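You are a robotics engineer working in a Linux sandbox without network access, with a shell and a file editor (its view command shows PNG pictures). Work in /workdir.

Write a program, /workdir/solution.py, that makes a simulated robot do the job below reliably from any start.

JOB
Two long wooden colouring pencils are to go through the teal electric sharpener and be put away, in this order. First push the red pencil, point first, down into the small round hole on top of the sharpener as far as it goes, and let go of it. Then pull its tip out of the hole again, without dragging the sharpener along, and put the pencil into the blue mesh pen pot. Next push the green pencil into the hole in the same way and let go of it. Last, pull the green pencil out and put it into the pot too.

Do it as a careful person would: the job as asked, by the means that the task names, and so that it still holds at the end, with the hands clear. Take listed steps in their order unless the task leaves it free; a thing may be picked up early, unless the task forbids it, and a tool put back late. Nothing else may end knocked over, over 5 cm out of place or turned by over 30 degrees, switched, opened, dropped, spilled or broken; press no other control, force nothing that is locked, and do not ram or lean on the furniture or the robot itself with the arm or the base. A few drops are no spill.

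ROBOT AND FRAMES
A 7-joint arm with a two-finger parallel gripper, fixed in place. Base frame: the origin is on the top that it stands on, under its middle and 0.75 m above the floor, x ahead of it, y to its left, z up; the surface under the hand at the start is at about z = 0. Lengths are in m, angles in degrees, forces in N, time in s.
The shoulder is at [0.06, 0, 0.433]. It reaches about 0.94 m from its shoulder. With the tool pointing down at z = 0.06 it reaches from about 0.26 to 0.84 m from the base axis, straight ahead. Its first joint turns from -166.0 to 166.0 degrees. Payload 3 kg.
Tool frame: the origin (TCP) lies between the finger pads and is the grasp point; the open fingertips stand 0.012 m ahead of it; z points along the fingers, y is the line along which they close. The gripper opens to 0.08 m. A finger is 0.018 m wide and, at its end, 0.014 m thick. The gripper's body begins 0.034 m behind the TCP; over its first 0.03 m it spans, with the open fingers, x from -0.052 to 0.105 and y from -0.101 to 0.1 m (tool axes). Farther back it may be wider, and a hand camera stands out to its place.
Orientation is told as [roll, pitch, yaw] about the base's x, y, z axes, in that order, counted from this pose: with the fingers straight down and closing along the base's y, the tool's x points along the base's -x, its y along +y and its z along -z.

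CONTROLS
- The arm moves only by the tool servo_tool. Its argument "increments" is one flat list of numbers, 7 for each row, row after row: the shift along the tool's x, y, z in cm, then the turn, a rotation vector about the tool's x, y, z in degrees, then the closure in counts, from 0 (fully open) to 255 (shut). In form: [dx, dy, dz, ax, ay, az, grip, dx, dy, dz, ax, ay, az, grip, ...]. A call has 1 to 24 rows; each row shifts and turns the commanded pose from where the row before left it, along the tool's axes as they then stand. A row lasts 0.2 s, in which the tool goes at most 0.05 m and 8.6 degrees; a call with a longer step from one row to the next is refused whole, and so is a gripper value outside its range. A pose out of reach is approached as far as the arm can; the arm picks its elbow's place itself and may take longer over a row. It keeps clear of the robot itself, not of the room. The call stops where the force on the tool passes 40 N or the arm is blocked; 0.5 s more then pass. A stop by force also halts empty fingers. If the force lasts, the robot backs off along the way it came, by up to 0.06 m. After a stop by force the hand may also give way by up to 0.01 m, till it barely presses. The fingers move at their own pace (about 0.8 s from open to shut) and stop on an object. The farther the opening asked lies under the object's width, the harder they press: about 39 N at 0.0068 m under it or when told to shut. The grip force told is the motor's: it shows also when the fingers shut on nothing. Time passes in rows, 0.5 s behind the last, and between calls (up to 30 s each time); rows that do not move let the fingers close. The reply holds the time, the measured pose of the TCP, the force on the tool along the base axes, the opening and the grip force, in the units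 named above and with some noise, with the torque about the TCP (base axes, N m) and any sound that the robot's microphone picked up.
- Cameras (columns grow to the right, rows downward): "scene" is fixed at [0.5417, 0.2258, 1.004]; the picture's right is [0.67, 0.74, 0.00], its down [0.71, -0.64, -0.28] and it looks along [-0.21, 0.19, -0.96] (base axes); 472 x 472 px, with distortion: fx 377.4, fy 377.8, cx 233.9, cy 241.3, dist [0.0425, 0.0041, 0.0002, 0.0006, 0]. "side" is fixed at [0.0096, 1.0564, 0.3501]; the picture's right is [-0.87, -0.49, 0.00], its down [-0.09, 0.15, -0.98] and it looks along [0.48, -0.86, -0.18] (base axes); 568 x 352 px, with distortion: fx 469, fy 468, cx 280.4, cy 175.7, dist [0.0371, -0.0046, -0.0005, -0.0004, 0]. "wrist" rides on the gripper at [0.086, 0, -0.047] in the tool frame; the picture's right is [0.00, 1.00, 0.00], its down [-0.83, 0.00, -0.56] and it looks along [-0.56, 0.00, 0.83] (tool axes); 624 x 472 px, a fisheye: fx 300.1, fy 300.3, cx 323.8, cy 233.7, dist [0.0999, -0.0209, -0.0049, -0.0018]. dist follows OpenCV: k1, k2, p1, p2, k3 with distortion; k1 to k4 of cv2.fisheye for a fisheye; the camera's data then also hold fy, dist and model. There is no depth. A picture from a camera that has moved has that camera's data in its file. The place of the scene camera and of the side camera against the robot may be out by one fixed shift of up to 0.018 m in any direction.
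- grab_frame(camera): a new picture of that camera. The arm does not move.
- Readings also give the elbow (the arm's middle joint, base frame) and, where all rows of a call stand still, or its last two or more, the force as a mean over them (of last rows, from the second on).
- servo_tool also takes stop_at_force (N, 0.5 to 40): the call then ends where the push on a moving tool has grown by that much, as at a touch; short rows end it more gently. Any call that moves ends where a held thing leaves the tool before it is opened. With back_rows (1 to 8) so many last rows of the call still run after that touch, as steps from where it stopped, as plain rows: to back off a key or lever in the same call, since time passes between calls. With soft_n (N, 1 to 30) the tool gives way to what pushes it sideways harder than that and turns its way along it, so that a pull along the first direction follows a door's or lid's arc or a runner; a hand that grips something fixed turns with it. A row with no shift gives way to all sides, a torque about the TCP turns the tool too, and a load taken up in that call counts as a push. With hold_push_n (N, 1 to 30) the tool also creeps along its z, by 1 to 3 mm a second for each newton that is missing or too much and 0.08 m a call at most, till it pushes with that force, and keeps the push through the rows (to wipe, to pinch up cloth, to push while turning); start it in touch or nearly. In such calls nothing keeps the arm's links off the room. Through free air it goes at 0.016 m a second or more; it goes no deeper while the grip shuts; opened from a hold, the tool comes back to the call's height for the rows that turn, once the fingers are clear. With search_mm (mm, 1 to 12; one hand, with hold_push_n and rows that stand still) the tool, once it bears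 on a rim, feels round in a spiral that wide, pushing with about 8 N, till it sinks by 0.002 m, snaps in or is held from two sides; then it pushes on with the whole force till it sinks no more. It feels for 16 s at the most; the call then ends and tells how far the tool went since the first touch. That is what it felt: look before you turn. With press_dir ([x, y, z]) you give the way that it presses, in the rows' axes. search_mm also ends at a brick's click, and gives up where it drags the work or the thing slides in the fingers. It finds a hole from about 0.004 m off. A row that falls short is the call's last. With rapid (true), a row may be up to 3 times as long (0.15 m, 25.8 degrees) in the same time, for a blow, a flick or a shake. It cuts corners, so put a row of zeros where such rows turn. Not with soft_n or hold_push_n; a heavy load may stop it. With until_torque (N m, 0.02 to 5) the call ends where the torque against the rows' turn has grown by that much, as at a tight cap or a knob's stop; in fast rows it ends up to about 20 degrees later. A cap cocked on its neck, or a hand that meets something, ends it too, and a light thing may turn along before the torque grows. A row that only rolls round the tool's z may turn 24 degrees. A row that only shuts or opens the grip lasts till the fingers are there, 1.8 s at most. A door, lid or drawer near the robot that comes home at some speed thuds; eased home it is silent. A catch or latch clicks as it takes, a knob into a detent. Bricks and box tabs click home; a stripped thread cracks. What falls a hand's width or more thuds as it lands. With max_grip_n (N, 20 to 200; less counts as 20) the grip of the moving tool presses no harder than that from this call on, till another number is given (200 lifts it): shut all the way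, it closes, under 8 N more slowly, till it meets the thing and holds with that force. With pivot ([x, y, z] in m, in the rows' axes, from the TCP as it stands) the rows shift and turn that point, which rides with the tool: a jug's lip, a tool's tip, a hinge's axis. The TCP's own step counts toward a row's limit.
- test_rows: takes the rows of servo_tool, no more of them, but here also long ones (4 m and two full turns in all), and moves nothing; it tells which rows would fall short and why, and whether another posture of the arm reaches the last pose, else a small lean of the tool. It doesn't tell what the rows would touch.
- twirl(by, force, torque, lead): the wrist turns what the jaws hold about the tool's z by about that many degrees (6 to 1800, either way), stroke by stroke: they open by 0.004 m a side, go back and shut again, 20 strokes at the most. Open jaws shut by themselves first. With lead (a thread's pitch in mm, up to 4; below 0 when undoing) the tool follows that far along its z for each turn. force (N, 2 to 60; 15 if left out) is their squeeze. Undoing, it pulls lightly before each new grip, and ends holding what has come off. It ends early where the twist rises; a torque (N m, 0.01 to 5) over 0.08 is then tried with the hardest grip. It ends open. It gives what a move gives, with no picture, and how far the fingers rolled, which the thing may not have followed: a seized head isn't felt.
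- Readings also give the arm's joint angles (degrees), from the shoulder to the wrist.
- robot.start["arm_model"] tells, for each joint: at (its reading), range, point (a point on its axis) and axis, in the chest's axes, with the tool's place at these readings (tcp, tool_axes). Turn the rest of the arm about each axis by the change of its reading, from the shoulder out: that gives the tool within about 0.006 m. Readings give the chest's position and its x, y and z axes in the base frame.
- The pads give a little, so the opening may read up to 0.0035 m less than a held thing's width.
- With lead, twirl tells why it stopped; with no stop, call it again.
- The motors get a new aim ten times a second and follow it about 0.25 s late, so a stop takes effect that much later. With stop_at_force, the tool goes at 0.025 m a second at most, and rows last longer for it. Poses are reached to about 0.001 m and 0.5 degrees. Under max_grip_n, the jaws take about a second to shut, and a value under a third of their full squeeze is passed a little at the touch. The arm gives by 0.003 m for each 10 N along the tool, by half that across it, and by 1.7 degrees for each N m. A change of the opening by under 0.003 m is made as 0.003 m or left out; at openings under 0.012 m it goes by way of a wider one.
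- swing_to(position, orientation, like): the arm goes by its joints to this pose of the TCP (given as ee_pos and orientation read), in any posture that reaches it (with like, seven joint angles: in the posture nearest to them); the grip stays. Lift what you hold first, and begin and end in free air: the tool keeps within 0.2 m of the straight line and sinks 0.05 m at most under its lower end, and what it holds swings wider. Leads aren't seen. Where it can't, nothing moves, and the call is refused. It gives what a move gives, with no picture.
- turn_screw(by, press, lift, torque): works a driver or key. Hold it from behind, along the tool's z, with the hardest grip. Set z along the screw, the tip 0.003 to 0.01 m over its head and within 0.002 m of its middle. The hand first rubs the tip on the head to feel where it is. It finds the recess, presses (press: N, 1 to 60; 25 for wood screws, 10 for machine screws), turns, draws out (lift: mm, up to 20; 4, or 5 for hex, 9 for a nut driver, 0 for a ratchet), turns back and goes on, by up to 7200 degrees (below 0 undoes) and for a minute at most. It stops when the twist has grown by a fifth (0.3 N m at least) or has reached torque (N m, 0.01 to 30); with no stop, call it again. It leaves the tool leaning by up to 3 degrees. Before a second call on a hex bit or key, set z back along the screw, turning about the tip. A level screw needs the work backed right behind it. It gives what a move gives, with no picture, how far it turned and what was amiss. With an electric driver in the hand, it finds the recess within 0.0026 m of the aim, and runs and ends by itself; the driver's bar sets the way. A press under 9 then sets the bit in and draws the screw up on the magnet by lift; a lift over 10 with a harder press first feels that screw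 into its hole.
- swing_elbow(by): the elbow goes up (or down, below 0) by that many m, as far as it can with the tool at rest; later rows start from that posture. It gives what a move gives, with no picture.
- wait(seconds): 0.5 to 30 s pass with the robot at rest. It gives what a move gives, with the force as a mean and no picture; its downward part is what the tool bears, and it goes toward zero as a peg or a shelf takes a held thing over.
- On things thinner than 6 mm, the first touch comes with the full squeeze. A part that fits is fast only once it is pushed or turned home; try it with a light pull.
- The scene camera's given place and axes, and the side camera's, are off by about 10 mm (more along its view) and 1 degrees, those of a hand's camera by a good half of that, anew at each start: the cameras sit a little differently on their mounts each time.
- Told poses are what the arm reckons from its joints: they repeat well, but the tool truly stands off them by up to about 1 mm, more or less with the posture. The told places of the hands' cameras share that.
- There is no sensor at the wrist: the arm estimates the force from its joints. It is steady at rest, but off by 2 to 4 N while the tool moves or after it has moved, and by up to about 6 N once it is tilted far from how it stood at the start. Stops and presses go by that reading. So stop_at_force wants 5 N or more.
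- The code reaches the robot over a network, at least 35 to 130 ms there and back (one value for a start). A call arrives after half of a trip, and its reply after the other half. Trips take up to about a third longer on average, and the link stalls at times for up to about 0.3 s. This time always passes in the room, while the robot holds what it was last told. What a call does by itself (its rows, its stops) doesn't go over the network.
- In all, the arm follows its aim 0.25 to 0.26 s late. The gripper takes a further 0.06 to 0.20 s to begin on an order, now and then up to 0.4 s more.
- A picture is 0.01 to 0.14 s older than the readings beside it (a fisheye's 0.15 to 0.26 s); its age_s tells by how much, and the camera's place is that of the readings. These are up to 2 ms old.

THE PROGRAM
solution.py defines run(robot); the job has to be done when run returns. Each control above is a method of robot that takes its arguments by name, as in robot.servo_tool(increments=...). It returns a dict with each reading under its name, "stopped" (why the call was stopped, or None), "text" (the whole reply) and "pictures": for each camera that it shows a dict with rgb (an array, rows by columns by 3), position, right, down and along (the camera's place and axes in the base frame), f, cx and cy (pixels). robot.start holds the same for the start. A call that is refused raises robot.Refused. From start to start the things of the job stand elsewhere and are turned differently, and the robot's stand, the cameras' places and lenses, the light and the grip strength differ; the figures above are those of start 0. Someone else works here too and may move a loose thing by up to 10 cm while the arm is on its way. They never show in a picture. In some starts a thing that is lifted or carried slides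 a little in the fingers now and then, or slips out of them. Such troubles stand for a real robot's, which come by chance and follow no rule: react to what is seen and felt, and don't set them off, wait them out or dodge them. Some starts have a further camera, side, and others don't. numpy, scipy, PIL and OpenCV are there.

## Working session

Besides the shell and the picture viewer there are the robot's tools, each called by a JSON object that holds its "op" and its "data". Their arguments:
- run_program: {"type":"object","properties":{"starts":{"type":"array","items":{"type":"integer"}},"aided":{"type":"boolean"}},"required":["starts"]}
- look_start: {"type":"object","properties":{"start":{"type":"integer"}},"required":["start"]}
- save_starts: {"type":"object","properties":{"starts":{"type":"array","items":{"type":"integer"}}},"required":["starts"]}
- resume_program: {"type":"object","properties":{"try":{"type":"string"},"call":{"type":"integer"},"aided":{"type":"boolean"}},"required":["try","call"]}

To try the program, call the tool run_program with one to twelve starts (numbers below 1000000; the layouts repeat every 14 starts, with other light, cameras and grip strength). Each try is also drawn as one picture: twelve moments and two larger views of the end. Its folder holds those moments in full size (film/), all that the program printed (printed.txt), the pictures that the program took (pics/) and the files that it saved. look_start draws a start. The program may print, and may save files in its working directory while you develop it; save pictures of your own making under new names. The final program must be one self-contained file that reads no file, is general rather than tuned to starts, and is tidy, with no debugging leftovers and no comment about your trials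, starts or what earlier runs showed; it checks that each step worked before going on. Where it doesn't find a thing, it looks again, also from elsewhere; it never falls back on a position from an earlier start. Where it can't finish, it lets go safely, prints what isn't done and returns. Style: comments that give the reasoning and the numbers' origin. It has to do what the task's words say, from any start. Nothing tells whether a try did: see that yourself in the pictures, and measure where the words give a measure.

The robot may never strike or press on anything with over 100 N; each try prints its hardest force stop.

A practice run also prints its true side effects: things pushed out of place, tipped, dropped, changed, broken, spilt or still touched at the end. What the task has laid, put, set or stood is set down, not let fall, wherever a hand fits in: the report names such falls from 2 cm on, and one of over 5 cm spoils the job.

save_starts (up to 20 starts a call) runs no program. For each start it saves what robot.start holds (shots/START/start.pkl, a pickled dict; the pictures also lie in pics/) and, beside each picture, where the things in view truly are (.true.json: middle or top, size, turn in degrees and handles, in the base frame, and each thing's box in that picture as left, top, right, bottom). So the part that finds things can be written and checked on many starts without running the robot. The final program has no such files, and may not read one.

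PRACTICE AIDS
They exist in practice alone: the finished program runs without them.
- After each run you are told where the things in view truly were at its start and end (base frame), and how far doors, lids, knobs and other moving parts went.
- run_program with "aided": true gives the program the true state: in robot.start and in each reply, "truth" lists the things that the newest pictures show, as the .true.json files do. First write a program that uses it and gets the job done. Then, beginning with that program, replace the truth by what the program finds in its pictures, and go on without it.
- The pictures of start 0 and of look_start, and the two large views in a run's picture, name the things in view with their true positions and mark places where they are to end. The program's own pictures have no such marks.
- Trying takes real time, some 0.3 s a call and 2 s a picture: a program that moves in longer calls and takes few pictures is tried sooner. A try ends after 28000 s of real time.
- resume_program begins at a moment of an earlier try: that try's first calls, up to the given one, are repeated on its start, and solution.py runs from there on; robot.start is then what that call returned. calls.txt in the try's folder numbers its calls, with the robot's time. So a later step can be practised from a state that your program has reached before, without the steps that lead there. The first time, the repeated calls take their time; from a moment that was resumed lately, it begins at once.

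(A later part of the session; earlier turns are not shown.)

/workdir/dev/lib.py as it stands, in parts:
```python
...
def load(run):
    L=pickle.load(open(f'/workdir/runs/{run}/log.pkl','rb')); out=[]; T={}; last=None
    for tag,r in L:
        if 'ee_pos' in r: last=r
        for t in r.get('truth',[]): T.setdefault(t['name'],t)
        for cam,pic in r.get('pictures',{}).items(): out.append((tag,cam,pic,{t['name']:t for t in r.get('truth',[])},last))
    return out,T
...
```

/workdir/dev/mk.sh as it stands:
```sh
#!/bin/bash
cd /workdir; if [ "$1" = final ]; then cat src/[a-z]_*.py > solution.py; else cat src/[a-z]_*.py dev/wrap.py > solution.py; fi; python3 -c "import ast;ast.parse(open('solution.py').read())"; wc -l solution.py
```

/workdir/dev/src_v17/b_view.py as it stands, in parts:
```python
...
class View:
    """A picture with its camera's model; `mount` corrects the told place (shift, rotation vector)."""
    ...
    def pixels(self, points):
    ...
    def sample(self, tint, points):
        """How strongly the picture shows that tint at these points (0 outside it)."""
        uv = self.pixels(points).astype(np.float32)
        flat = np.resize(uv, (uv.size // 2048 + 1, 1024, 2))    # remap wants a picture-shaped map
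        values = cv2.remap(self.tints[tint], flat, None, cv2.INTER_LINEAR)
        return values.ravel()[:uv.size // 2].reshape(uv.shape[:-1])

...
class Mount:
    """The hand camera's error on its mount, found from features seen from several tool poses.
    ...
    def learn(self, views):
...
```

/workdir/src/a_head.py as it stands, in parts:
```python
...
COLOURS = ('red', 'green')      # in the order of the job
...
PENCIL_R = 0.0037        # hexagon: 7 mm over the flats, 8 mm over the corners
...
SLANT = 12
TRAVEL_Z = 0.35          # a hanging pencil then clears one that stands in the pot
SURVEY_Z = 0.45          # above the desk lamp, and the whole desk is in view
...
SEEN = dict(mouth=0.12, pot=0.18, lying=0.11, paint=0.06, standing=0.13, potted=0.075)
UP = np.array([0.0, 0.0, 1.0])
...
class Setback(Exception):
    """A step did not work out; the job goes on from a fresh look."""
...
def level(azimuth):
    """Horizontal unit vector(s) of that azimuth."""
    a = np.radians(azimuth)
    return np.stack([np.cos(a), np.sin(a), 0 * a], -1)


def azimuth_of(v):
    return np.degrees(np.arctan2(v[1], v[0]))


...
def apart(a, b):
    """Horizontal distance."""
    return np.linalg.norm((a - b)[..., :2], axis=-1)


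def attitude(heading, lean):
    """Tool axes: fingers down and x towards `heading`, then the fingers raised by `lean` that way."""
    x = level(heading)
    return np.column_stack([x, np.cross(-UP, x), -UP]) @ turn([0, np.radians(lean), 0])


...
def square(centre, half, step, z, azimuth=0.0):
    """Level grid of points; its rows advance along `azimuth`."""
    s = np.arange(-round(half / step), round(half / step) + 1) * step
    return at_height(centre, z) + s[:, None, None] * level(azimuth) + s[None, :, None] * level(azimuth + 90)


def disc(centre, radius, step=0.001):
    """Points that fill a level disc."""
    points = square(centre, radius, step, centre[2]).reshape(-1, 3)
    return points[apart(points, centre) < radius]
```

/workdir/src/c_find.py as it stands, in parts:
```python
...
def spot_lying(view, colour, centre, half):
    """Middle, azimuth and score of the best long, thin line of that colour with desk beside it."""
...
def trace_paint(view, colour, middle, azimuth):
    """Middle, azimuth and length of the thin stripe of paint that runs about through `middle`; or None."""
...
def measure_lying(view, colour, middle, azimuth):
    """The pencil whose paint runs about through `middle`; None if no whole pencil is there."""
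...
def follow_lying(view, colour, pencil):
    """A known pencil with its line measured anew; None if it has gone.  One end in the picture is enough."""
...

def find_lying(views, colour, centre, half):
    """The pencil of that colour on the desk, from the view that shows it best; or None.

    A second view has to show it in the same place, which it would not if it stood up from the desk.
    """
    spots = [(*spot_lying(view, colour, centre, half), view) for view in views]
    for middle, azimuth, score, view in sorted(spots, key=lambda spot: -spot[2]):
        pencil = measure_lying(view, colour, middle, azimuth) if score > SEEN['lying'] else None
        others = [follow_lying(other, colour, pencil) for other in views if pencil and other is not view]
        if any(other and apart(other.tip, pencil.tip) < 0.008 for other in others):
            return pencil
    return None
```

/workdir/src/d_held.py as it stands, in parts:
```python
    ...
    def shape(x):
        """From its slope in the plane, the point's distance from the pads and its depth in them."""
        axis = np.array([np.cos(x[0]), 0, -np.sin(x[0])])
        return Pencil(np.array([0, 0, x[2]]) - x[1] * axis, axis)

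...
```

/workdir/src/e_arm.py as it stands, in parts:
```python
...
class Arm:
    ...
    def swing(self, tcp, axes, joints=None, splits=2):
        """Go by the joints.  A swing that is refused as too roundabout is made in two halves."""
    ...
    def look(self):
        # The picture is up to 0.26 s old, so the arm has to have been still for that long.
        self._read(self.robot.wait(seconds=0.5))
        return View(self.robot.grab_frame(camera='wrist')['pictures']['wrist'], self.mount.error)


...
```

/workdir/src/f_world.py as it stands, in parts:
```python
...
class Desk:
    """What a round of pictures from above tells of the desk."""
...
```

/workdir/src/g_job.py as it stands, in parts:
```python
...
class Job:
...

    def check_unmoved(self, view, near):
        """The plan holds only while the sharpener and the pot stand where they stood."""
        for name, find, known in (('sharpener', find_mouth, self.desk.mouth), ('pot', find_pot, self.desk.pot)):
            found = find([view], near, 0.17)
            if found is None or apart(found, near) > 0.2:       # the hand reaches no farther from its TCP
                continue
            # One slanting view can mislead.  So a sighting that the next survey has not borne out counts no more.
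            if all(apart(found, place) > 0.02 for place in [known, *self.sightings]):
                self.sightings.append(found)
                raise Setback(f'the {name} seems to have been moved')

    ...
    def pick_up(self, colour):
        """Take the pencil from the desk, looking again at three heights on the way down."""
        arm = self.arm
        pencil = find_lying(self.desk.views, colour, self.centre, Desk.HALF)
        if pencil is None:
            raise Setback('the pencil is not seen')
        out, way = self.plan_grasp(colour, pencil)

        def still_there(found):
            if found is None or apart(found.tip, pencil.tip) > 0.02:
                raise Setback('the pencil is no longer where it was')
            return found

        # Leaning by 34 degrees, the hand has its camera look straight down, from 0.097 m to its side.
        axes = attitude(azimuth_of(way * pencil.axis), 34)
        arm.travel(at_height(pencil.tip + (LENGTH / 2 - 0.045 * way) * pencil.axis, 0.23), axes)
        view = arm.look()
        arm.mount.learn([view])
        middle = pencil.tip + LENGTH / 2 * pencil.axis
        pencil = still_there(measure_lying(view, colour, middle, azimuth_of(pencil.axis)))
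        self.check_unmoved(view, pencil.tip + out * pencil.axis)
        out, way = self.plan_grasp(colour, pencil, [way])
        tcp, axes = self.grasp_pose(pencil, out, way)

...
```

{"op": "run_program", "data": {"starts": [1400,2815,4230,5645,7060,8475,9890,11305,12720,14135,15550,16965], "aided": false}}

```text
start 1400: the program ran to its end; ended at 258 s after 179 calls; force stops 0; side effects: none; picture: runs/020_start1400/film.png
truly, at the start (base frame, m): blunt colouring pencil middle [0.569, 0.365, 0.004], turned -135.0 degrees; sharpener's mouth top [0.472, 0.18, 0.08], turned -135.0 degrees; pen pot middle [0.612, 0.579, 0.049], turned -166.0 degrees; colouring pencil middle [0.256, 0.309, 0.004], turned -135.0 degrees; electric pencil sharpener middle [0.485, 0.167, 0.059], turned -135.0 degrees; felt pen middle [0.297, 0.136, 0.006], turned -48.0 degrees; shavings tray middle [0.463, 0.189, 0.027], turned -135.0 degrees; wine felt pen middle [0.306, 0.125, 0.006], turned 42.0 degrees; felt pen middle [0.317, 0.116, 0.006], turned -48.0 degrees; felt pen middle [0.327, 0.107, 0.006], turned -48.0 degrees; felt pen middle [0.337, 0.095, 0.006], turned -48.0 degrees; felt pen cap middle [0.392, 0.107, 0.006], turned -49.0 degrees; felt pen cap middle [0.254, 0.097, 0.006], turned -48.0 degrees; lime felt pen middle [0.346, 0.084, 0.006], turned -49.0 degrees; wine felt pen cap middle [0.263, 0.086, 0.006], turned 42.0 degrees; felt pen cap middle [0.274, 0.078, 0.006], turned -48.0 degrees
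truly, at the end (base frame, m): blunt colouring pencil middle [0.61, 0.593, 0.073], turned 56.0 degrees; sharpener's mouth top [0.472, 0.18, 0.08], turned -135.0 degrees; pen pot middle [0.612, 0.579, 0.049], turned -166.0 degrees; colouring pencil middle [0.601, 0.593, 0.076], turned 94.0 degrees; left lamp head middle [0.658, -0.081, 0.332], turned to 0.0 degrees (shut 0.0, open -35.0); electric pencil sharpener middle [0.485, 0.167, 0.059], turned -135.0 degrees; shavings tray middle [0.463, 0.189, 0.027], turned -135.0 degrees
truly, parts that move: left lamp head turns from 0 (shut) to -35 (open) degrees: 0 at the start, 0 to 0 on the way, 0 at the end; left table drawer slides from 0 (shut) to 320 (open) mm: 0 at the start, 0 to 0 on the way, 0 at the end
Both pencils have been through the sharpener and stand in the pot.

start 2815: the program ran to its end; ended at 254 s after 179 calls; force stops 0; side effects: none; picture: runs/020_start2815/film.png
truly, at the start (base frame, m): blunt colouring pencil middle [0.604, 0.329, 0.004], turned -135.0 degrees; sharpener's mouth top [0.495, 0.14, 0.08], turned -87.0 degrees; pen pot middle [0.518, 0.547, 0.049], turned 9.0 degrees; colouring pencil middle [0.292, 0.274, 0.004], turned -135.0 degrees; left lamp head middle [0.694, -0.116, 0.332], turned to 0.0 degrees (shut 0.0, open -35.0); electric pencil sharpener middle [0.513, 0.141, 0.059], turned -87.0 degrees; magenta felt pen cap middle [0.487, 0.011, 0.006], turned -50.0 degrees; rust felt pen cap middle [0.504, -0.01, 0.006], turned -50.0 degrees; salmon felt pen middle [0.458, -0.031, 0.006], turned -50.0 degrees; raspberry felt pen middle [0.442, -0.009, 0.006], turned -50.0 degrees; felt pen middle [0.478, -0.049, 0.006], turned -50.0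 degrees; felt pen middle [0.432, 0.0, 0.006], turned -49.0 degrees; felt pen middle [0.489, -0.057, 0.006], turned -50.0 degrees; magenta felt pen middle [0.443, -0.026, 0.006], turned -50.0 degrees; rust felt pen middle [0.459, -0.047, 0.006], turned -50.0 degrees; navy felt pen middle [0.42, 0.011, 0.006], turned 41.0 degrees
truly, at the end (base frame, m): blunt colouring pencil middle [0.52, 0.561, 0.074], turned 55.0 degrees; sharpener's mouth top [0.495, 0.14, 0.08], turned -87.0 degrees; pen pot middle [0.518, 0.546, 0.049], turned 9.0 degrees; colouring pencil middle [0.509, 0.56, 0.076], turned 6.0 degrees; electric pencil sharpener middle [0.513, 0.141, 0.059], turned -87.0 degrees; left lamp head middle [0.694, -0.116, 0.332], turned to 0.0 degrees (shut 0.0, open -35.0); shavings tray middle [0.482, 0.139, 0.027], turned -87.0 degrees
truly, parts that move: left lamp head turns from 0 (shut) to -35 (open) degrees: 0 at the start, 0 to 0 on the way, 0 at the end; left table drawer slides from 0 (shut) to 320 (open) mm: 0 at the start, 0 to 0 on the way, 0 at the end
Both pencils have been through the sharpener and stand in the pot.

start 4230: the program ran to its end; ended at 250 s after 169 calls; force stops 0; side effects: none; picture: runs/020_start4230/film.png
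truly, at the start (base frame, m): blunt colouring pencil middle [0.604, 0.4, 0.004], turned -135.0 degrees; sharpener's mouth top [0.539, 0.198, 0.08], turned 58.0 degrees; pen pot middle [0.638, 0.607, 0.049], turned -89.0 degrees; colouring pencil middle [0.292, 0.345, 0.004], turned -135.0 degrees; electric pencil sharpener middle [0.524, 0.207, 0.059], turned 58.0 degrees; felt pen middle [0.333, 0.171, 0.006], turned -48.0 degrees; wine felt pen middle [0.341, 0.16, 0.006], turned 42.0 degrees; felt pen middle [0.352, 0.151, 0.006], turned -48.0 degrees; felt pen middle [0.362, 0.142, 0.006], turned -48.0 degrees; felt pen cap middle [0.427, 0.142, 0.006], turned -49.0 degrees; felt pen middle [0.372, 0.13, 0.006], turned -48.0 degrees; shavings tray middle [0.55, 0.191, 0.027], turned 58.0 degrees; lime felt pen middle [0.381, 0.12, 0.006], turned -49.0 degrees; forest felt pen middle [0.4, 0.1, 0.006], turned -49.0 degrees; felt pen cap middle [0.29, 0.133, 0.006], turned -48.0 degrees; felt pen middle [0.384, 0.104, 0.006], turned -49.0 degrees
truly, at the end (base frame, m): blunt colouring pencil middle [0.64, 0.622, 0.074], turned -18.0 degrees; sharpener's mouth top [0.539, 0.198, 0.08], turned 58.0 degrees; pen pot middle [0.638, 0.607, 0.049], turned -89.0 degrees; colouring pencil middle [0.632, 0.621, 0.075], turned 117.0 degrees; left lamp head middle [0.694, -0.045, 0.332], turned to 0.0 degrees (shut 0.0, open -35.0); electric pencil sharpener middle [0.524, 0.207, 0.059], turned 58.0 degrees; shavings tray middle [0.55, 0.191, 0.027], turned 58.0 degrees
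truly, parts that move: left lamp head turns from 0 (shut) to -35 (open) degrees: 0 at the start, 0 to 0 on the way, 0 at the end; left table drawer slides from 0 (shut) to 320 (open) mm: 0 at the start, 0 to 0 on the way, 0 at the end
Both pencils have been through the sharpener and stand in the pot.

start 5645: the program ran to its end; ended at 318 s after 210 calls; force stops 0; side effects: none; picture: runs/020_start5645/film.png
truly, at the start (base frame, m): blunt colouring pencil middle [0.604, 0.4, 0.004], turned -135.0 degrees; sharpener's mouth top [0.549, 0.251, 0.08], turned 126.0 degrees; pen pot middle [0.641, 0.609, 0.049], turned -174.0 degrees; colouring pencil middle [0.292, 0.345, 0.004], turned -135.0 degrees; electric pencil sharpener middle [0.535, 0.24, 0.059], turned 126.0 degrees; shavings tray middle [0.56, 0.259, 0.027], turned 126.0 degrees; felt pen cap middle [0.427, 0.142, 0.006], turned -49.0 degrees; felt pen middle [0.333, 0.171, 0.006], turned -48.0 degrees; wine felt pen middle [0.341, 0.16, 0.006], turned 42.0 degrees; felt pen middle [0.352, 0.151, 0.006], turned -48.0 degrees; felt pen middle [0.362, 0.142, 0.006], turned -48.0 degrees; felt pen middle [0.372, 0.13, 0.006], turned -48.0 degrees; lime felt pen middle [0.381, 0.12, 0.006], turned -49.0 degrees; forest felt pen middle [0.4, 0.1, 0.006], turned -49.0 degrees; sky felt pen middle [0.411, 0.092, 0.006], turned -49.0 degrees; navy felt pen middle [0.42, 0.082, 0.006], turned 41.0 degrees
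truly, at the end (base frame, m): blunt colouring pencil middle [0.641, 0.624, 0.074], turned 32.0 degrees; sharpener's mouth top [0.549, 0.251, 0.08], turned 126.0 degrees; pen pot middle [0.641, 0.609, 0.049], turned -174.0 degrees; colouring pencil middle [0.632, 0.622, 0.076], turned 115.0 degrees; left lamp head middle [0.694, -0.045, 0.332], turned to 0.0 degrees (shut 0.0, open -35.0); electric pencil sharpener middle [0.535, 0.24, 0.059], turned 126.0 degrees; shavings tray middle [0.56, 0.259, 0.027], turned 126.0 degrees
truly, parts that move: left lamp head turns from 0 (shut) to -35 (open) degrees: 0 at the start, 0 to 0 on the way, 0 at the end; left table drawer slides from 0 (shut) to 320 (open) mm: 0 at the start, 0 to 0 on the way, 0 at the end
Both pencils have been through the sharpener and stand in the pot.

start 7060: the program ran to its end; ended at 254 s after 182 calls; force stops 0; side effects: none; picture: runs/020_start7060/film.png
truly, at the start (base frame, m): blunt colouring pencil middle [0.604, 0.4, 0.004], turned -135.0 degrees; sharpener's mouth top [0.516, 0.229, 0.08], turned -87.0 degrees; pen pot middle [0.491, 0.395, 0.049], turned 76.0 degrees; colouring pencil middle [0.292, 0.345, 0.004], turned -135.0 degrees; left lamp head middle [0.694, -0.045, 0.332], turned to 0.0 degrees (shut 0.0, open -35.0); electric pencil sharpener middle [0.534, 0.23, 0.059], turned -87.0 degrees; salmon felt pen middle [0.458, 0.04, 0.006], turned -50.0 degrees; rust felt pen cap middle [0.504, 0.061, 0.006], turned -50.0 degrees; magenta felt pen cap middle [0.487, 0.082, 0.006], turned -50.0 degrees; felt pen middle [0.478, 0.022, 0.006], turned -50.0 degrees; raspberry felt pen middle [0.442, 0.062, 0.006], turned -50.0 degrees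; felt pen middle [0.489, 0.013, 0.006], turned -50.0 degrees; felt pen middle [0.432, 0.071, 0.006], turned -49.0 degrees; magenta felt pen middle [0.443, 0.045, 0.006], turned -50.0 degrees; rust felt pen middle [0.459, 0.024, 0.006], turned -50.0 degrees; felt pen middle [0.497, 0.003, 0.006], turned -51.0 degrees
truly, at the end (base frame, m): blunt colouring pencil middle [0.483, 0.407, 0.074], turned 35.0 degrees; sharpener's mouth top [0.516, 0.229, 0.08], turned -87.0 degrees; pen pot middle [0.491, 0.395, 0.049], turned 76.0 degrees; colouring pencil middle [0.49, 0.41, 0.075], turned -134.0 degrees; left lamp head middle [0.694, -0.045, 0.332], turned to 0.0 degrees (shut 0.0, open -35.0); electric pencil sharpener middle [0.534, 0.23, 0.059], turned -87.0 degrees; shavings tray middle [0.503, 0.228, 0.027], turned -87.0 degrees
truly, parts that move: left lamp head turns from 0 (shut) to -35 (open) degrees: 0 at the start, 0 to 0 on the way, 0 at the end
Both pencils have been through the sharpener and stand in the pot.

start 8475: the program ran to its end; ended at 326 s after 206 calls; force stops 0; side effects: none; picture: runs/020_start8475/film.png
truly, at the start (base frame, m): blunt colouring pencil middle [0.604, 0.329, 0.004], turned -135.0 degrees; sharpener's mouth top [0.575, 0.174, 0.08], turned -9.0 degrees; pen pot middle [0.486, 0.533, 0.049], turned 61.0 degrees; colouring pencil middle [0.292, 0.274, 0.004], turned -135.0 degrees
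truly, at the end (base frame, m): blunt colouring pencil middle [0.477, 0.545, 0.074], turned -107.0 degrees; sharpener's mouth top [0.575, 0.174, 0.08], turned -9.0 degrees; pen pot middle [0.486, 0.533, 0.049], turned 61.0 degrees; colouring pencil middle [0.485, 0.548, 0.076], turned -127.0 degrees; electric pencil sharpener middle [0.577, 0.192, 0.059], turned -9.0 degrees; left lamp head middle [0.694, -0.116, 0.332], turned to 0.0 degrees (shut 0.0, open -35.0); shavings tray middle [0.573, 0.161, 0.027], turned -9.0 degrees
truly, parts that move: left lamp head turns from 0 (shut) to -35 (open) degrees: 0 at the start, 0 to 0 on the way, 0 at the end
Both pencils have been through the sharpener and stand in the pot.

start 9890: the program ran to its end; ended at 315 s after 209 calls; force stops 0; side effects: none; picture: runs/020_start9890/film.png
truly, at the start (base frame, m): blunt colouring pencil middle [0.604, 0.329, 0.004], turned -135.0 degrees; sharpener's mouth top [0.596, 0.172, 0.08], turned 134.0 degrees; pen pot middle [0.601, 0.57, 0.049], turned 6.0 degrees; colouring pencil middle [0.292, 0.274, 0.004], turned -135.0 degrees
truly, at the end (base frame, m): blunt colouring pencil middle [0.602, 0.584, 0.074], turned 52.0 degrees; sharpener's mouth top [0.596, 0.172, 0.08], turned 134.0 degrees; pen pot middle [0.601, 0.57, 0.049], turned 6.0 degrees; colouring pencil middle [0.59, 0.584, 0.077], turned 60.0 degrees; left lamp head middle [0.694, -0.116, 0.332], turned to 0.0 degrees (shut 0.0, open -35.0); electric pencil sharpener middle [0.583, 0.16, 0.059], turned 134.0 degrees; shavings tray middle [0.605, 0.181, 0.027], turned 134.0 degrees
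truly, parts that move: left lamp head turns from 0 (shut) to -35 (open) degrees: 0 at the start, 0 to 0 on the way, 0 at the end; left table drawer slides from 0 (shut) to 320 (open) mm: 0 at the start, 0 to 0 on the way, 0 at the end
Both pencils have been through the sharpener and stand in the pot.

start 11305: the program ran to its end; ended at 320 s after 221 calls; force stops 0; side effects: none; picture: runs/020_start11305/film.png
truly, at the start (base frame, m): blunt colouring pencil middle [0.604, 0.4, 0.004], turned -135.0 degrees; sharpener's mouth top [0.581, 0.293, 0.08], turned 168.0 degrees; pen pot middle [0.571, 0.595, 0.049], turned -45.0 degrees; colouring pencil middle [0.292, 0.345, 0.004], turned -135.0 degrees; left lamp head middle [0.694, -0.045, 0.332], turned to 0.0 degrees (shut 0.0, open -35.0); felt pen cap middle [0.452, -0.034, 0.006], turned -51.0 degrees; felt pen cap middle [0.444, -0.023, 0.006], turned -50.0 degrees; felt pen cap middle [0.433, -0.015, 0.006], turned -50.0 degrees; rust felt pen middle [0.459, 0.024, 0.006], turned -50.0 degrees; salmon felt pen cap middle [0.414, 0.003, 0.006], turned -50.0 degrees; felt pen middle [0.497, 0.003, 0.006], turned -51.0 degrees; felt pen middle [0.489, 0.013, 0.006], turned -50.0 degrees; felt pen middle [0.478, 0.022, 0.006], turned -50.0 degrees; magenta felt pen middle [0.443, 0.045, 0.006], turned -50.0 degrees; salmon felt pen middle [0.458, 0.04, 0.006], turned -50.0 degrees; raspberry felt pen cap middle [0.398, 0.025, 0.006], turned -50.0 degrees
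truly, at the end (base frame, m): blunt colouring pencil middle [0.569, 0.609, 0.073], turned -50.0 degrees; sharpener's mouth top [0.581, 0.293, 0.08], turned 168.0 degrees; pen pot middle [0.571, 0.595, 0.049], turned -45.0 degrees; colouring pencil middle [0.56, 0.609, 0.076], turned -29.0 degrees; left lamp head middle [0.694, -0.045, 0.332], turned to 0.0 degrees (shut 0.0, open -35.0); electric pencil sharpener middle [0.577, 0.276, 0.059], turned 168.0 degrees; shavings tray middle [0.583, 0.306, 0.027], turned 168.0 degrees
truly, parts that move: left lamp head turns from 0 (shut) to -35 (open) degrees: 0 at the start, 0 to 0 on the way, 0 at the end; left table drawer slides from 0 (shut) to 320 (open) mm: 0 at the start, 0 to 0 on the way, 0 at the end
Both pencils have been through the sharpener and stand in the pot.

start 12720: the program ran to its end; ended at 246 s after 169 calls; force stops 0; side effects: none; picture: runs/020_start12720/film.png
truly, at the start (base frame, m): blunt colouring pencil middle [0.604, 0.4, 0.004], turned -135.0 degrees; sharpener's mouth top [0.77, 0.094, 0.08], turned -67.0 degrees; pen pot middle [0.495, 0.562, 0.049], turned -140.0 degrees; colouring pencil middle [0.292, 0.345, 0.004], turned -135.0 degrees; left lamp head middle [0.694, -0.045, 0.332], turned to 0.0 degrees (shut 0.0, open -35.0); rust felt pen cap middle [0.504, 0.061, 0.006], turned -50.0 degrees; eraser middle [0.594, 0.106, 0.006], turned -110.0 degrees; magenta felt pen cap middle [0.487, 0.082, 0.006], turned -50.0 degrees; felt pen middle [0.489, 0.013, 0.006], turned -50.0 degrees; felt pen middle [0.497, 0.003, 0.006], turned -51.0 degrees; felt pen middle [0.478, 0.022, 0.006], turned -50.0 degrees; salmon felt pen middle [0.458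, 0.04, 0.006], turned -50.0 degrees; raspberry felt pen middle [0.442, 0.062, 0.006], turned -50.0 degrees; rust felt pen middle [0.459, 0.024, 0.006], turned -50.0 degrees; felt pen middle [0.432, 0.071, 0.006], turned -49.0 degrees; magenta felt pen middle [0.443, 0.045, 0.006], turned -50.0 degrees
truly, at the end (base frame, m): blunt colouring pencil middle [0.492, 0.575, 0.074], turned 144.0 degrees; sharpener's mouth top [0.77, 0.094, 0.08], turned -67.0 degrees; pen pot middle [0.495, 0.561, 0.049], turned -140.0 degrees; colouring pencil middle [0.501, 0.579, 0.077], turned 19.0 degrees; left lamp head middle [0.694, -0.045, 0.332], turned to 0.0 degrees (shut 0.0, open -35.0)
truly, parts that move: left lamp head turns from 0 (shut) to -35 (open) degrees: 0 at the start, 0 to 0 on the way, 0 at the end; left lamp switch turns from -12 (shut) to 12 (open) degrees: 12 at the start, 12 to 12 on the way, 12 at the end
Both pencils have been through the sharpener and stand in the pot.

start 14135: the program ran to its end; ended at 402 s after 253 calls; force stops 0; side effects: none; picture: runs/020_start14135/film.png
truly, at the start (base frame, m): blunt colouring pencil middle [0.569, 0.365, 0.004], turned -135.0 degrees; sharpener's mouth top [0.523, 0.214, 0.08], turned -128.0 degrees; pen pot middle [0.707, 0.373, 0.049], turned 44.0 degrees; colouring pencil middle [0.256, 0.309, 0.004], turned -135.0 degrees; left lamp head middle [0.658, -0.081, 0.332], turned to 0.0 degrees (shut 0.0, open -35.0); felt pen middle [0.462, -0.033, 0.006], turned -51.0 degrees; felt pen middle [0.453, -0.022, 0.006], turned -50.0 degrees; felt pen middle [0.442, -0.014, 0.006], turned -50.0 degrees; rust felt pen cap middle [0.468, 0.025, 0.006], turned -50.0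 degrees; salmon felt pen middle [0.423, 0.005, 0.006], turned -50.0 degrees; magenta felt pen cap middle [0.452, 0.047, 0.006], turned -50.0 degrees; rust felt pen middle [0.424, -0.012, 0.006], turned -50.0 degrees; raspberry felt pen middle [0.407, 0.027, 0.006], turned -50.0 degrees; magenta felt pen middle [0.408, 0.01, 0.006], turned -50.0 degrees; felt pen middle [0.396, 0.035, 0.006], turned -49.0 degrees; felt pen cap middle [0.409, -0.059, 0.006], turned -50.0 degrees
truly, at the end (base frame, m): blunt colouring pencil middle [0.721, 0.37, 0.074], turned -171.0 degrees; sharpener's mouth top [0.523, 0.214, 0.08], turned -128.0 degrees; pen pot middle [0.707, 0.373, 0.049], turned 44.0 degrees; colouring pencil middle [0.256, 0.309, 0.004], turned -135.0 degrees; electric pencil sharpener middle [0.537, 0.203, 0.059], turned -128.0 degrees; left lamp head middle [0.658, -0.081, 0.332], turned to 0.0 degrees (shut 0.0, open -35.0); shavings tray middle [0.512, 0.222, 0.027], turned -127.0 degrees
truly, parts that move: left lamp head turns from 0 (shut) to -35 (open) degrees: 0 at the start, 0 to 0 on the way, 0 at the end
green pencil: the pencil is not seen
green pencil: the pencil is not seen
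green pencil: the pencil is not seen
green pencil: the pencil is not seen
green pencil: the pencil is not seen
green pencil: the pencil is not seen
green pencil: the pencil is not seen
green pencil: the pencil is not seen
green pencil: the pencil is not seen
green pencil: the pencil is not seen
green pencil: the pencil is not seen
green pencil: the pencil is not seen
Not done: the green pencil has not been through the sharpener.
Not done: the green pencil is not in the pot.

start 15550: the program ran to its end; ended at 325 s after 207 calls; force stops 0; side effects: none; picture: runs/020_start15550/film.png
truly, at the start (base frame, m): blunt colouring pencil middle [0.604, 0.4, 0.004], turned -135.0 degrees; sharpener's mouth top [0.597, 0.278, 0.08], turned 40.0 degrees; pen pot middle [0.795, 0.34, 0.049], turned -139.0 degrees; colouring pencil middle [0.292, 0.345, 0.004], turned -135.0 degrees
truly, at the end (base frame, m): blunt colouring pencil middle [0.809, 0.336, 0.074], turned -122.0 degrees; sharpener's mouth top [0.597, 0.278, 0.08], turned 40.0 degrees; pen pot middle [0.795, 0.34, 0.049], turned -139.0 degrees; colouring pencil middle [0.805, 0.328, 0.076], turned 161.0 degrees; left lamp head middle [0.694, -0.045, 0.332], turned to 0.0 degrees (shut 0.0, open -35.0); electric pencil sharpener middle [0.586, 0.292, 0.059], turned 40.0 degrees; shavings tray middle [0.606, 0.268, 0.027], turned 40.0 degrees; eraser middle [0.594, 0.106, 0.006], turned -110.0 degrees
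truly, parts that move: left lamp head turns from 0 (shut) to -35 (open) degrees: 0 at the start, 0 to 0 on the way, 0 at the end; left table drawer slides from 0 (shut) to 320 (open) mm: 0 at the start, 0 to 0 on the way, 0 at the end; left lamp switch turns from -12 (shut) to 12 (open) degrees: 12 at the start, 12 to 12 on the way, 12 at the end
Both pencils have been through the sharpener and stand in the pot.

start 16965: the program ran to its end; ended at 373 s after 245 calls; force stops 0; side effects: none; picture: runs/020_start16965/film.png
truly, at the start (base frame, m): blunt colouring pencil middle [0.569, 0.365, 0.004], turned -135.0 degrees; sharpener's mouth top [0.553, 0.265, 0.08], turned -177.0 degrees; pen pot middle [0.558, 0.547, 0.049], turned 138.0 degrees; colouring pencil middle [0.256, 0.309, 0.004], turned -135.0 degrees; left lamp head middle [0.658, -0.081, 0.332], turned to 0.0 degrees (shut 0.0, open -35.0); left lamp switch middle [0.686, -0.085, 0.032], turned to 12.0 degrees (shut -12.0, open 12.0); felt pen middle [0.462, -0.033, 0.006], turned -51.0 degrees; felt pen middle [0.453, -0.022, 0.006], turned -50.0 degrees; left panel lamp plug middle [0.517, -0.385, 0.14], turned -135.0 degrees; felt pen middle [0.442, -0.014, 0.006], turned -50.0 degrees; rust felt pen cap middle [0.468, 0.025, 0.006], turned -50.0 degrees; felt pen cap middle [0.417, -0.069, 0.006], turned -51.0 degrees; rust felt pen middle [0.424, -0.012, 0.006], turned -50.0 degrees; salmon felt pen middle [0.423, 0.005, 0.006], turned -50.0 degrees; felt pen cap middle [0.409, -0.059, 0.006], turned -50.0 degrees; eraser middle [0.559, 0.071, 0.006], turned -110.0 degrees
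truly, at the end (base frame, m): blunt colouring pencil middle [0.565, 0.56, 0.074], turned 132.0 degrees; sharpener's mouth top [0.553, 0.265, 0.08], turned -177.0 degrees; pen pot middle [0.558, 0.547, 0.049], turned 138.0 degrees; colouring pencil middle [0.557, 0.562, 0.075], turned 55.0 degrees
truly, parts that move: left lamp head turns from 0 (shut) to -35 (open) degrees: 0 at the start, 0 to 0 on the way, 0 at the end; left lamp switch turns from -12 (shut) to 12 (open) degrees: 12 at the start, 12 to 12 on the way, 12 at the end; left table drawer slides from 0 (shut) to 320 (open) mm: 0 at the start, 0 to 0 on the way, 0 at the end
red pencil: the point does not settle over the hole
Both pencils have been through the sharpener and stand in the pot.
```

```bash
cd /workdir && md5sum solution.py && cp solution.py dev/final_v20.py && ls runs/020_start14135 && ls runs/020_start14135/pics | wc -l && ls runs/020_start14135/pics | tail -14 && cat runs/020_start14135/pics/$(ls runs/020_start14135/pics | grep json | tail -1) | head -c 700
```

```text
f57f52640a5f31f215229ce9922fd988  solution.py
calls.txt
film
film.png
pics
printed.txt
solution.py
132
267_wrist.json
267_wrist.png
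272_wrist.json
272_wrist.png
275_wrist.json
275_wrist.png
279_wrist.json
279_wrist.png
284_wrist.json
284_wrist.png
287_wrist.json
287_wrist.png
290_wrist.json
290_wrist.png
{"position": [0.3427, 0.2889, 0.5052], "right": [0.3432, 0.9393, -0.0002], "down": [0.8222, -0.3003, 0.4835], "along": [0.454, -0.1661, -0.8753], "f": 300.1, "cx": 323.8, "cy": 233.7, "fy": 300.3, "dist": [0.0999, -0.0209, -0.0049, -0.0018], "model": "fisheye", "age_s": 0.198}
```

```bash
cd /workdir/dev && cat > un.py <<'E'
from lib import *
import os
def pics(run):
    out=[]
    for f in sorted(glob.glob(f'/workdir/runs/{run}/pics/*_wrist.png')):
        p=json.load(open(f[:-3]+'json')); p['rgb']=cv2.imread(f)[...,::-1].copy(); out.append((os.path.basename(f)[:3],p))
    return out
E
python3 - <<'E'
from un import *
P=pics('020_start14135'); print([n for n,_ in P])
M=Mount(); M.learn([View(p,M.error) for n,p in P[1:4]]); M.learn([View(P[7][1],M.error)]); print(M.error)
V=[View(p,M.error) for n,p in P[-6:]]
c=0.55*level(28)
for v in V:
    s=spot_lying(v,'green',c,0.45); print('spot',s)
    m=np.array([0.256,0.309,PENCIL_R]); 
    print('   trace at truth',trace_paint(v,'green',m,-45),'\n   measure',measure_lying(v,'green',m,-45), v.pixels(m+np.outer([-1,1],0.087*level(-45))).round().tolist())
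ims=[cv2.resize(v.rgb[...,::-1],None,fx=.8,fy=.8,interpolation=cv2.INTER_AREA) for v in V]
cv2.imwrite('s.png',np.vstack([np.hstack(ims[:3]),np.hstack(ims[3:])]))
E
```

```text
['000', '006', '010', '013', '017', '020', '024', '030', '034', '039', '051', '066', '070', '073', '078', '082', '087', '097', '100', '103', '114', '117', '124', '129', '131', '134', '137', '143', '152', '156', '159', '165', '168', '171', '177', '180', '183', '189', '192', '195', '201', '204', '207', '213', '216', '219', '225', '228', '231', '237', '240', '243', '249', '252', '255', '260', '264', '267', '272', '275', '279', '284', '287', '290']
[ 0.0019  0.0004 -0.0013 -0.0007  0.0008  0.0061]
spot (array([0.2716, 0.2982, 0.0037]), np.float64(135.0), 0.19500774145126343)
   trace at truth (array([0.268 , 0.3015, 0.0037]), np.float64(-45.11040285001058), np.float64(0.13850000000000012)) 
   measure None [[206.0, -19.0], [235.0, 88.0]]
spot (array([0.2616, 0.3062, 0.0037]), np.float64(135.0), 0.09762954711914062)
   trace at truth (array([0.2631, 0.3051, 0.0037]), np.float64(-45.09820873820437), np.float64(0.14950000000000013)) 
   measure Pencil(tip=array([0.1956, 0.3727, 0.0037]), axis=array([ 0.7059, -0.7083, -0.    ])) [[467.0, 166.0], [384.0, 179.0]]
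spot (array([0.2916, 0.1342, 0.0037]), np.float64(42.5), 0.0750177726149559)
   trace at truth None 
   measure None [[398.0, 300.0], [394.0, 234.0]]
spot (array([0.2896, 0.1342, 0.0037]), np.float64(42.5), 0.07173988968133926)
   trace at truth None 
   measure None [[299.0, 292.0], [338.0, 239.0]]
spot (array([0.2636, 0.3042, 0.0037]), np.float64(135.0), 0.1006040871143341)
   trace at truth (array([0.2633, 0.305 , 0.0037]), np.float64(-45.11152480377078), np.float64(0.14900000000000013)) 
   measure Pencil(tip=array([0.1959, 0.3727, 0.0037]), axis=array([ 0.7057, -0.7085, -0.    ])) [[491.0, 280.0], [418.0, 236.0]]
spot (array([0.2836, 0.2842, 0.0037]), np.float64(135.0), 0.17418256402015686)
   trace at truth (array([0.2736, 0.2958, 0.0037]), np.float64(-45.23875896836127), np.float64(0.12250000000000011)) 
   measure None [[338.0, -28.0], [291.0, 73.0]]
```

View /workdir/dev/s.png

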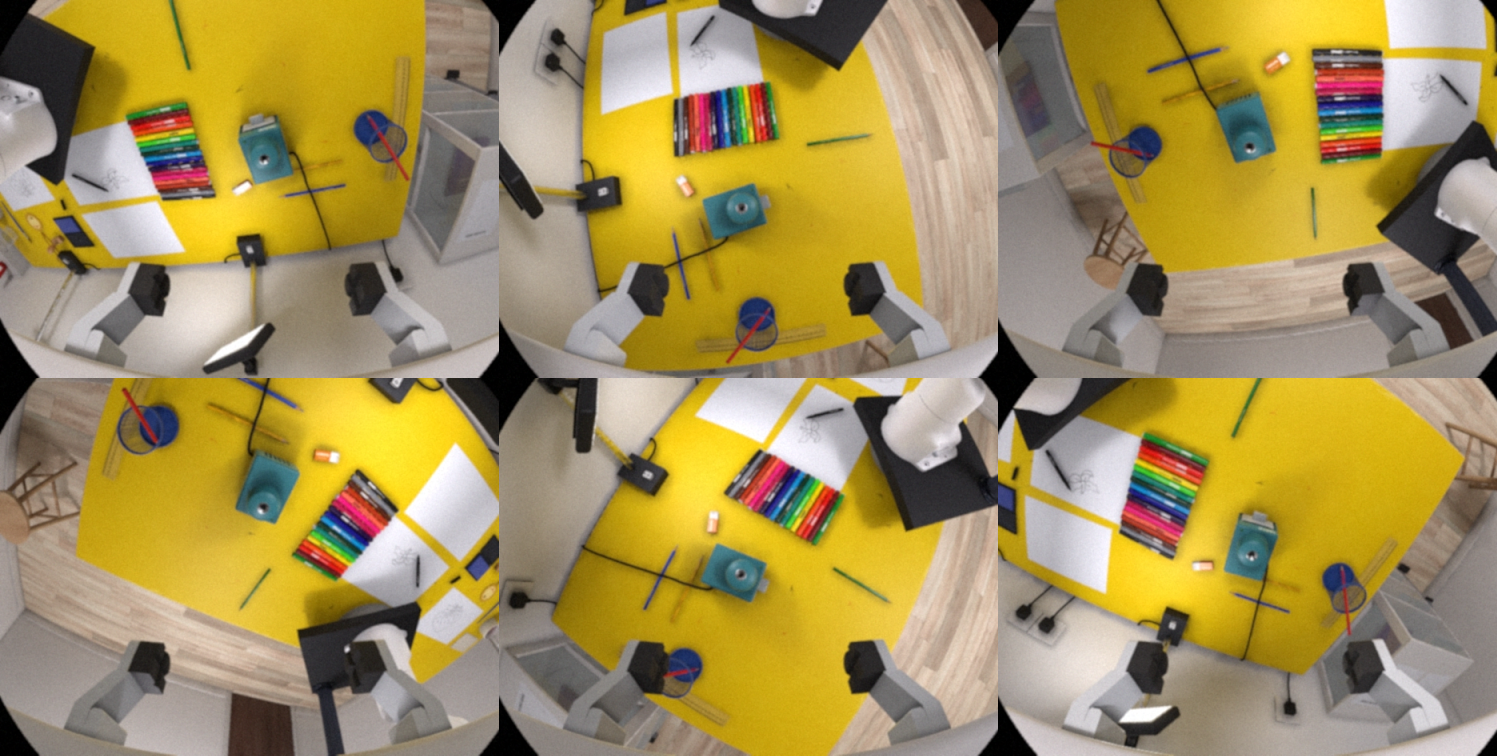

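```bash
cd /workdir && python3 - <<'E'
def sub(f, old, new):
    s = open('src/'+f).read()
    assert s.count(old) == 1, (f, old, s.count(old))
    open('src/'+f, 'w').write(s.replace(old, new))
s=open('src/c_find.py').read()
a=s.index('def find_lying(')
s=s[:a]+'''def likely_spots(views, colour, centre, half):
    """Each view's best guess at the lying pencil (middle, azimuth, score, view), the likeliest first."""
    spots = [(*spot_lying(view, colour, centre, half), view) for view in views]
    return sorted((spot for spot in spots if spot[2] > 0), key=lambda spot: -spot[2])


def find_lying(views, colour, spots):
    """The pencil at one of these spots, from the view that shows it best; or None.

    A second view has to show it in the same place, which it would not if it stood up from the desk.
    """
    for middle, azimuth, score, view in spots:
        pencil = measure_lying(view, colour, middle, azimuth) if score > SEEN['lying'] else None
        others = [follow_lying(other, colour, pencil) for other in views if pencil and other is not view]
        if any(other and apart(other.tip, pencil.tip) < 0.008 for other in others):
            return pencil
    return None


'''
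open('src/c_find.py','w').write(s)
sub('g_job.py','''        pencil = find_lying(self.desk.views, colour, self.centre, Desk.HALF)
        if pencil is None:
            raise Setback('the pencil is not seen')
''','''        pencil = self.find_on_desk(colour)
''')
sub('g_job.py','''    def check_unmoved(self''','''    def look_closer(self, spot):
        """Two views straight down on a spot, as far as the arm is at ease there."""
        outward = azimuth_of(spot)
        over = np.clip(np.linalg.norm(spot[:2]) - 0.045, 0.4, 0.75) * level(outward) + SURVEY_Z * UP
        views = []
        for aside in (-0.05, 0.05):
            self.arm.swing(over + aside * level(outward + 90), attitude(outward, CAMERA_LEAN))
            views.append(self.arm.look())
        return views

    def find_on_desk(self, colour):
        """The lying pencil.  Where the survey shows it faintly or in part, each likely spot gets a closer look."""
        spots = likely_spots(self.desk.views, colour, self.centre, Desk.HALF)
        pencil = find_lying(self.desk.views, colour, spots)
        while pencil is None and spots:
            middle = spots[0][0]
            spots = [spot for spot in spots if apart(spot[0], middle) > 0.1]
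            views = self.look_closer(middle)
            pencil = find_lying(views, colour, likely_spots(views, colour, middle, 0.15))
        if pencil is None:
            raise Setback('the pencil is not seen')
        return pencil

    def check_unmoved(self''')
sub('g_job.py','''        # Leaning by 34 degrees, the hand has its camera look straight down, from 0.097 m to its side.
        axes = attitude(azimuth_of(way * pencil.axis), 34)
''','''        axes = attitude(azimuth_of(way * pencil.axis), CAMERA_LEAN)
''')
sub('a_head.py','''TRAVEL_Z = 0.35 ''','''CAMERA_LEAN = 34         # by its mount, the camera then looks straight down, 0.045 m ahead of the TCP
TRAVEL_Z = 0.35 ''')
E
dev/mk.sh; cd dev; cat > felt.py <<'E'
# can a felt pen pass for a pencil?  Search only round the felt pens, in every view from survey height.
from un import *
import sys
for run in sys.argv[1:]:
    P=pics(run); V=[p for n,p in P[1:] if p['position'][2]>0.45]
    M=Mount(); M.learn([View(p,M.error) for n,p in P[1:4]]); M.learn([View(P[7][1],M.error)])
    out=[]
    for colour in COLOURS:
        best=0; acc=[]
        for p in V[:9]:
            v=View(p,M.error)
            pts=square(np.array([.37,.07,0]),0.5,0.002,0)
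            # keep the colour only near the row of felt pens
            m=np.zeros(v.rgb.shape[:2],np.uint8); d=disc(np.array([.38,.06,.006]),0.17,0.002)
            d=d[(d-[.38,.06,0])@level(132)<0.125]
            for u,w in v.pixels(d).round().astype(int): cv2.circle(m,(int(u),int(w)),2,1,-1)
            v.tints[colour]=v.tints[colour]*m
            mid,az,sc=spot_lying(v,colour,np.array([.38,.06,0]),0.1); best=max(best,sc)
            if mid is not None and sc>0.08:
                r=measure_lying(View(p,M.error),colour,mid,az)
                if r: acc.append((round(sc,3),mid[:2].round(2).tolist(),az))
        out.append((colour,round(best,3),acc))
    print(run,out,flush=True)
E
timeout 500 python3 felt.py $(cd ../runs; ls -d 020_*) | cut -c1-330
```

```text
1288 solution.py
020_start11305 [('red', 0.07, []), ('green', 0.09, [(0.09, [0.33, 0.17], np.float64(42.5))])]
020_start12720 [('red', 0.059, []), ('green', 0.075, [])]
020_start1400 [('red', 0.054, []), ('green', 0.074, [])]
020_start14135 [('red', 0.061, []), ('green', 0.077, [])]
020_start15550 [('red', 0.031, []), ('green', 0.074, [])]
020_start16965 [('red', 0.059, []), ('green', 0.08, [])]
020_start2815 [('red', 0.028, []), ('green', 0.061, [])]
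020_start4230 [('red', 0.037, []), ('green', 0.067, [])]
020_start5645 [('red', 0.029, []), ('green', 0.072, [])]
020_start7060 [('red', 0.056, []), ('green', 0.083, [(0.083, [0.33, 0.17], np.float64(42.5)), (0.081, [0.33, 0.17], np.float64(42.5))])]
020_start8475 [('red', 0.028, []), ('green', 0.07, [])]
020_start9890 [('red', 0.024, []), ('green', 0.096, [(0.096, [0.32, 0.09], np.float64(42.5)), (0.095, [0.32, 0.1], np.float64(42.5))])]
```

{"op": "save_starts", "data": {"starts": [14135,16965,20001,20002,20003,20004,20005,20006,20007,20008,20009,20010,20011,20012,20013,20014,20015,20016,20017,20018]}}

```text
shots/14135: start.pkl, pics/000_scene.true.json, pics/000_wrist.true.json, pics/000_side.true.json
shots/16965: start.pkl, pics/000_scene.true.json, pics/000_wrist.true.json, pics/000_side.true.json
shots/20001: start.pkl, pics/000_scene.true.json, pics/000_wrist.true.json, pics/000_side.true.json
shots/20002: start.pkl, pics/000_scene.true.json, pics/000_wrist.true.json, pics/000_side.true.json
shots/20003: start.pkl, pics/000_scene.true.json, pics/000_wrist.true.json, pics/000_side.true.json
shots/20004: start.pkl, pics/000_scene.true.json, pics/000_wrist.true.json, pics/000_side.true.json
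shots/20005: start.pkl, pics/000_scene.true.json, pics/000_wrist.true.json, pics/000_side.true.json
shots/20006: start.pkl, pics/000_scene.true.json, pics/000_wrist.true.json, pics/000_side.true.json
shots/20007: start.pkl, pics/000_scene.true.json, pics/000_wrist.true.json, pics/000_side.true.json
shots/20008: start.pkl, pics/000_scene.true.json, pics/000_wrist.true.json, pics/000_side.true.json
shots/20009: start.pkl, pics/000_scene.true.json, pics/000_wrist.true.json, pics/000_side.true.json
shots/20010: start.pkl, pics/000_scene.true.json, pics/000_wrist.true.json, pics/000_side.true.json
shots/20011: start.pkl, pics/000_scene.true.json, pics/000_wrist.true.json, pics/000_side.true.json
shots/20012: start.pkl, pics/000_scene.true.json, pics/000_wrist.true.json, pics/000_side.true.json
shots/20013: start.pkl, pics/000_scene.true.json, pics/000_wrist.true.json, pics/000_side.true.json
shots/20014: start.pkl, pics/000_scene.true.json, pics/000_wrist.true.json, pics/000_side.true.json
shots/20015: start.pkl, pics/000_scene.true.json, pics/000_wrist.true.json, pics/000_side.true.json
shots/20016: start.pkl, pics/000_scene.true.json, pics/000_wrist.true.json, pics/000_side.true.json
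shots/20017: start.pkl, pics/000_scene.true.json, pics/000_wrist.true.json, pics/000_side.true.json
shots/20018: start.pkl, pics/000_scene.true.json, pics/000_wrist.true.json, pics/000_side.true.json
```

```bash
cd /workdir && python3 - <<'E'
def sub(f, old, new):
    s = open('src/'+f).read()
    assert s.count(old) == 1, (f, old, s.count(old))
    open('src/'+f, 'w').write(s.replace(old, new))
sub('c_find.py','''        return None

    def wood(axis):''','''        return None
    # The last felt pen of the row is of much the same size and colour, but has desk on one side only.
    shaft = middle + np.arange(-0.07, 0.07, 0.005)[:, None] * level(azimuth)
    beside = np.minimum(*(view.sample('yellow', shaft + t * level(azimuth + 90)) for t in (-0.01, 0.01)))
    if np.mean(beside > 0.35) < 0.3:
        return None

    def wood(axis):''')
E
dev/mk.sh; cd dev; timeout 280 python3 felt.py 020_start11305 020_start7060 020_start9890 | cut -c1-200
cat > cams.py <<'E'
import glob,cv2,numpy as np,re,sys
R={}
for f in glob.glob('/workdir/shots/*/pics/000_wrist.png')+glob.glob('/workdir/runs/*/pics/000_wrist.png'):
    s=int(re.search(r'(?:shots/|_start)(\d+)',f).group(1))
    if s in R: continue
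    im=cv2.imread(f)[...,::-1].astype(np.float32); g=im.mean(2)
    a=cv2.GaussianBlur(g,(0,0),.6); b=cv2.GaussianBlur(g,(0,0),2)
    G=lambda x:np.hypot(cv2.Sobel(x,-1,1,0),cv2.Sobel(x,-1,0,1))[320:440,110:540]
    ga,gb=G(a),G(b); m=gb>np.percentile(gb,98); sharp=ga[m].mean()/gb[m].mean()
    r,gg,bl=cv2.split(im); y=(np.minimum(r,gg)-bl)/(im.max(2)+25); desk=y>.35
    d=np.median(im[desk],0); noise=1.48*np.median(np.abs(g-cv2.blur(g,(5,5)))[desk])
    grey=im[455:470,230:420].reshape(-1,3).mean(0)
    R[s]=(sharp,noise,d.max(),d[1]/d[0],np.median(y[desk]),grey[2]/grey[0],2*grey[1]/(grey[0]+grey[2]))
S=np.array(list(R)); A=np.array(list(R.values())); print(len(S))
for k,n in enumerate('sharp noise deskbright desk_g/r yellow grey_b/r grey_g'.split()):
    o=np.argsort(A[:,k]); f=lambda o:' '.join('%d:%.2f'%(S[i],A[i,k]) for i in o)
    print(n,'| low',f(o[:4]),'| med %.2f | high'%np.median(A[:,k]),f(o[::-1][:4]))
for s in map(int,sys.argv[1:]): print(s,np.round(R[s],2))
E
python3 cams.py 14135 16965
```

```text
1293 solution.py
020_start11305 [('red', 0.07, []), ('green', 0.09, [])]
020_start7060 [('red', 0.056, []), ('green', 0.083, [])]
020_start9890 [('red', 0.024, []), ('green', 0.096, [])]
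82
sharp | low 14135:1.39 34:1.43 8475:1.45 20001:1.46 | med 1.60 | high 12:1.76 40:1.72 50:1.71 20013:1.71
noise | low 11:0.77 30:0.79 15550:0.79 48:0.79 | med 1.22 | high 20011:2.78 43:2.55 31:2.41 14135:2.39
deskbright | low 47:163.00 24:167.00 12:168.00 20004:173.00 | med 198.50 | high 20016:253.00 27:242.00 38:241.00 20014:240.00
desk_g/r | low 20002:0.79 20008:0.79 38:0.79 78:0.79 | med 0.84 | high 7:0.91 31:0.91 17:0.91 6:0.90
yellow | low 20017:0.62 20008:0.63 38:0.64 5:0.64 | med 0.67 | high 7:0.71 20016:0.71 31:0.70 6:0.70
grey_b/r | low 38:0.76 9890:0.80 20013:0.80 20002:0.82 | med 0.94 | high 7:1.17 17:1.11 23:1.10 15550:1.08
grey_g | low 23:0.94 20008:0.96 18:0.97 1400:0.97 | med 1.00 | high 4:1.04 20013:1.03 50:1.03 20011:1.03
14135 [  1.39   2.39 213.     0.83   0.65   0.9    1.  ]
16965 [  1.51   0.85 197.     0.85   0.67   0.88   1.02]
```

{"op": "save_starts", "data": {"starts": [20021,20022,20023,20024,20025,20026,20027,20028,20029,20030,20031,20032,20033,20034,20035,20036,20037,20038,20039,20040]}}

```text
shots/20021: start.pkl, pics/000_scene.true.json, pics/000_wrist.true.json, pics/000_side.true.json
shots/20022: start.pkl, pics/000_scene.true.json, pics/000_wrist.true.json, pics/000_side.true.json
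shots/20023: start.pkl, pics/000_scene.true.json, pics/000_wrist.true.json, pics/000_side.true.json
shots/20024: start.pkl, pics/000_scene.true.json, pics/000_wrist.true.json, pics/000_side.true.json
shots/20025: start.pkl, pics/000_scene.true.json, pics/000_wrist.true.json, pics/000_side.true.json
shots/20026: start.pkl, pics/000_scene.true.json, pics/000_wrist.true.json, pics/000_side.true.json
shots/20027: start.pkl, pics/000_scene.true.json, pics/000_wrist.true.json, pics/000_side.true.json
shots/20028: start.pkl, pics/000_scene.true.json, pics/000_wrist.true.json, pics/000_side.true.json
shots/20029: start.pkl, pics/000_scene.true.json, pics/000_wrist.true.json, pics/000_side.true.json
shots/20030: start.pkl, pics/000_scene.true.json, pics/000_wrist.true.json, pics/000_side.true.json
shots/20031: start.pkl, pics/000_scene.true.json, pics/000_wrist.true.json, pics/000_side.true.json
shots/20032: start.pkl, pics/000_scene.true.json, pics/000_wrist.true.json, pics/000_side.true.json
shots/20033: start.pkl, pics/000_scene.true.json, pics/000_wrist.true.json, pics/000_side.true.json
shots/20034: start.pkl, pics/000_scene.true.json, pics/000_wrist.true.json, pics/000_side.true.json
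shots/20035: start.pkl, pics/000_scene.true.json, pics/000_wrist.true.json, pics/000_side.true.json
shots/20036: start.pkl, pics/000_scene.true.json, pics/000_wrist.true.json, pics/000_side.true.json
shots/20037: start.pkl, pics/000_scene.true.json, pics/000_wrist.true.json, pics/000_side.true.json
shots/20038: start.pkl, pics/000_scene.true.json, pics/000_wrist.true.json, pics/000_side.true.json
shots/20039: start.pkl, pics/000_scene.true.json, pics/000_wrist.true.json, pics/000_side.true.json
shots/20040: start.pkl, pics/000_scene.true.json, pics/000_wrist.true.json, pics/000_side.true.json
```

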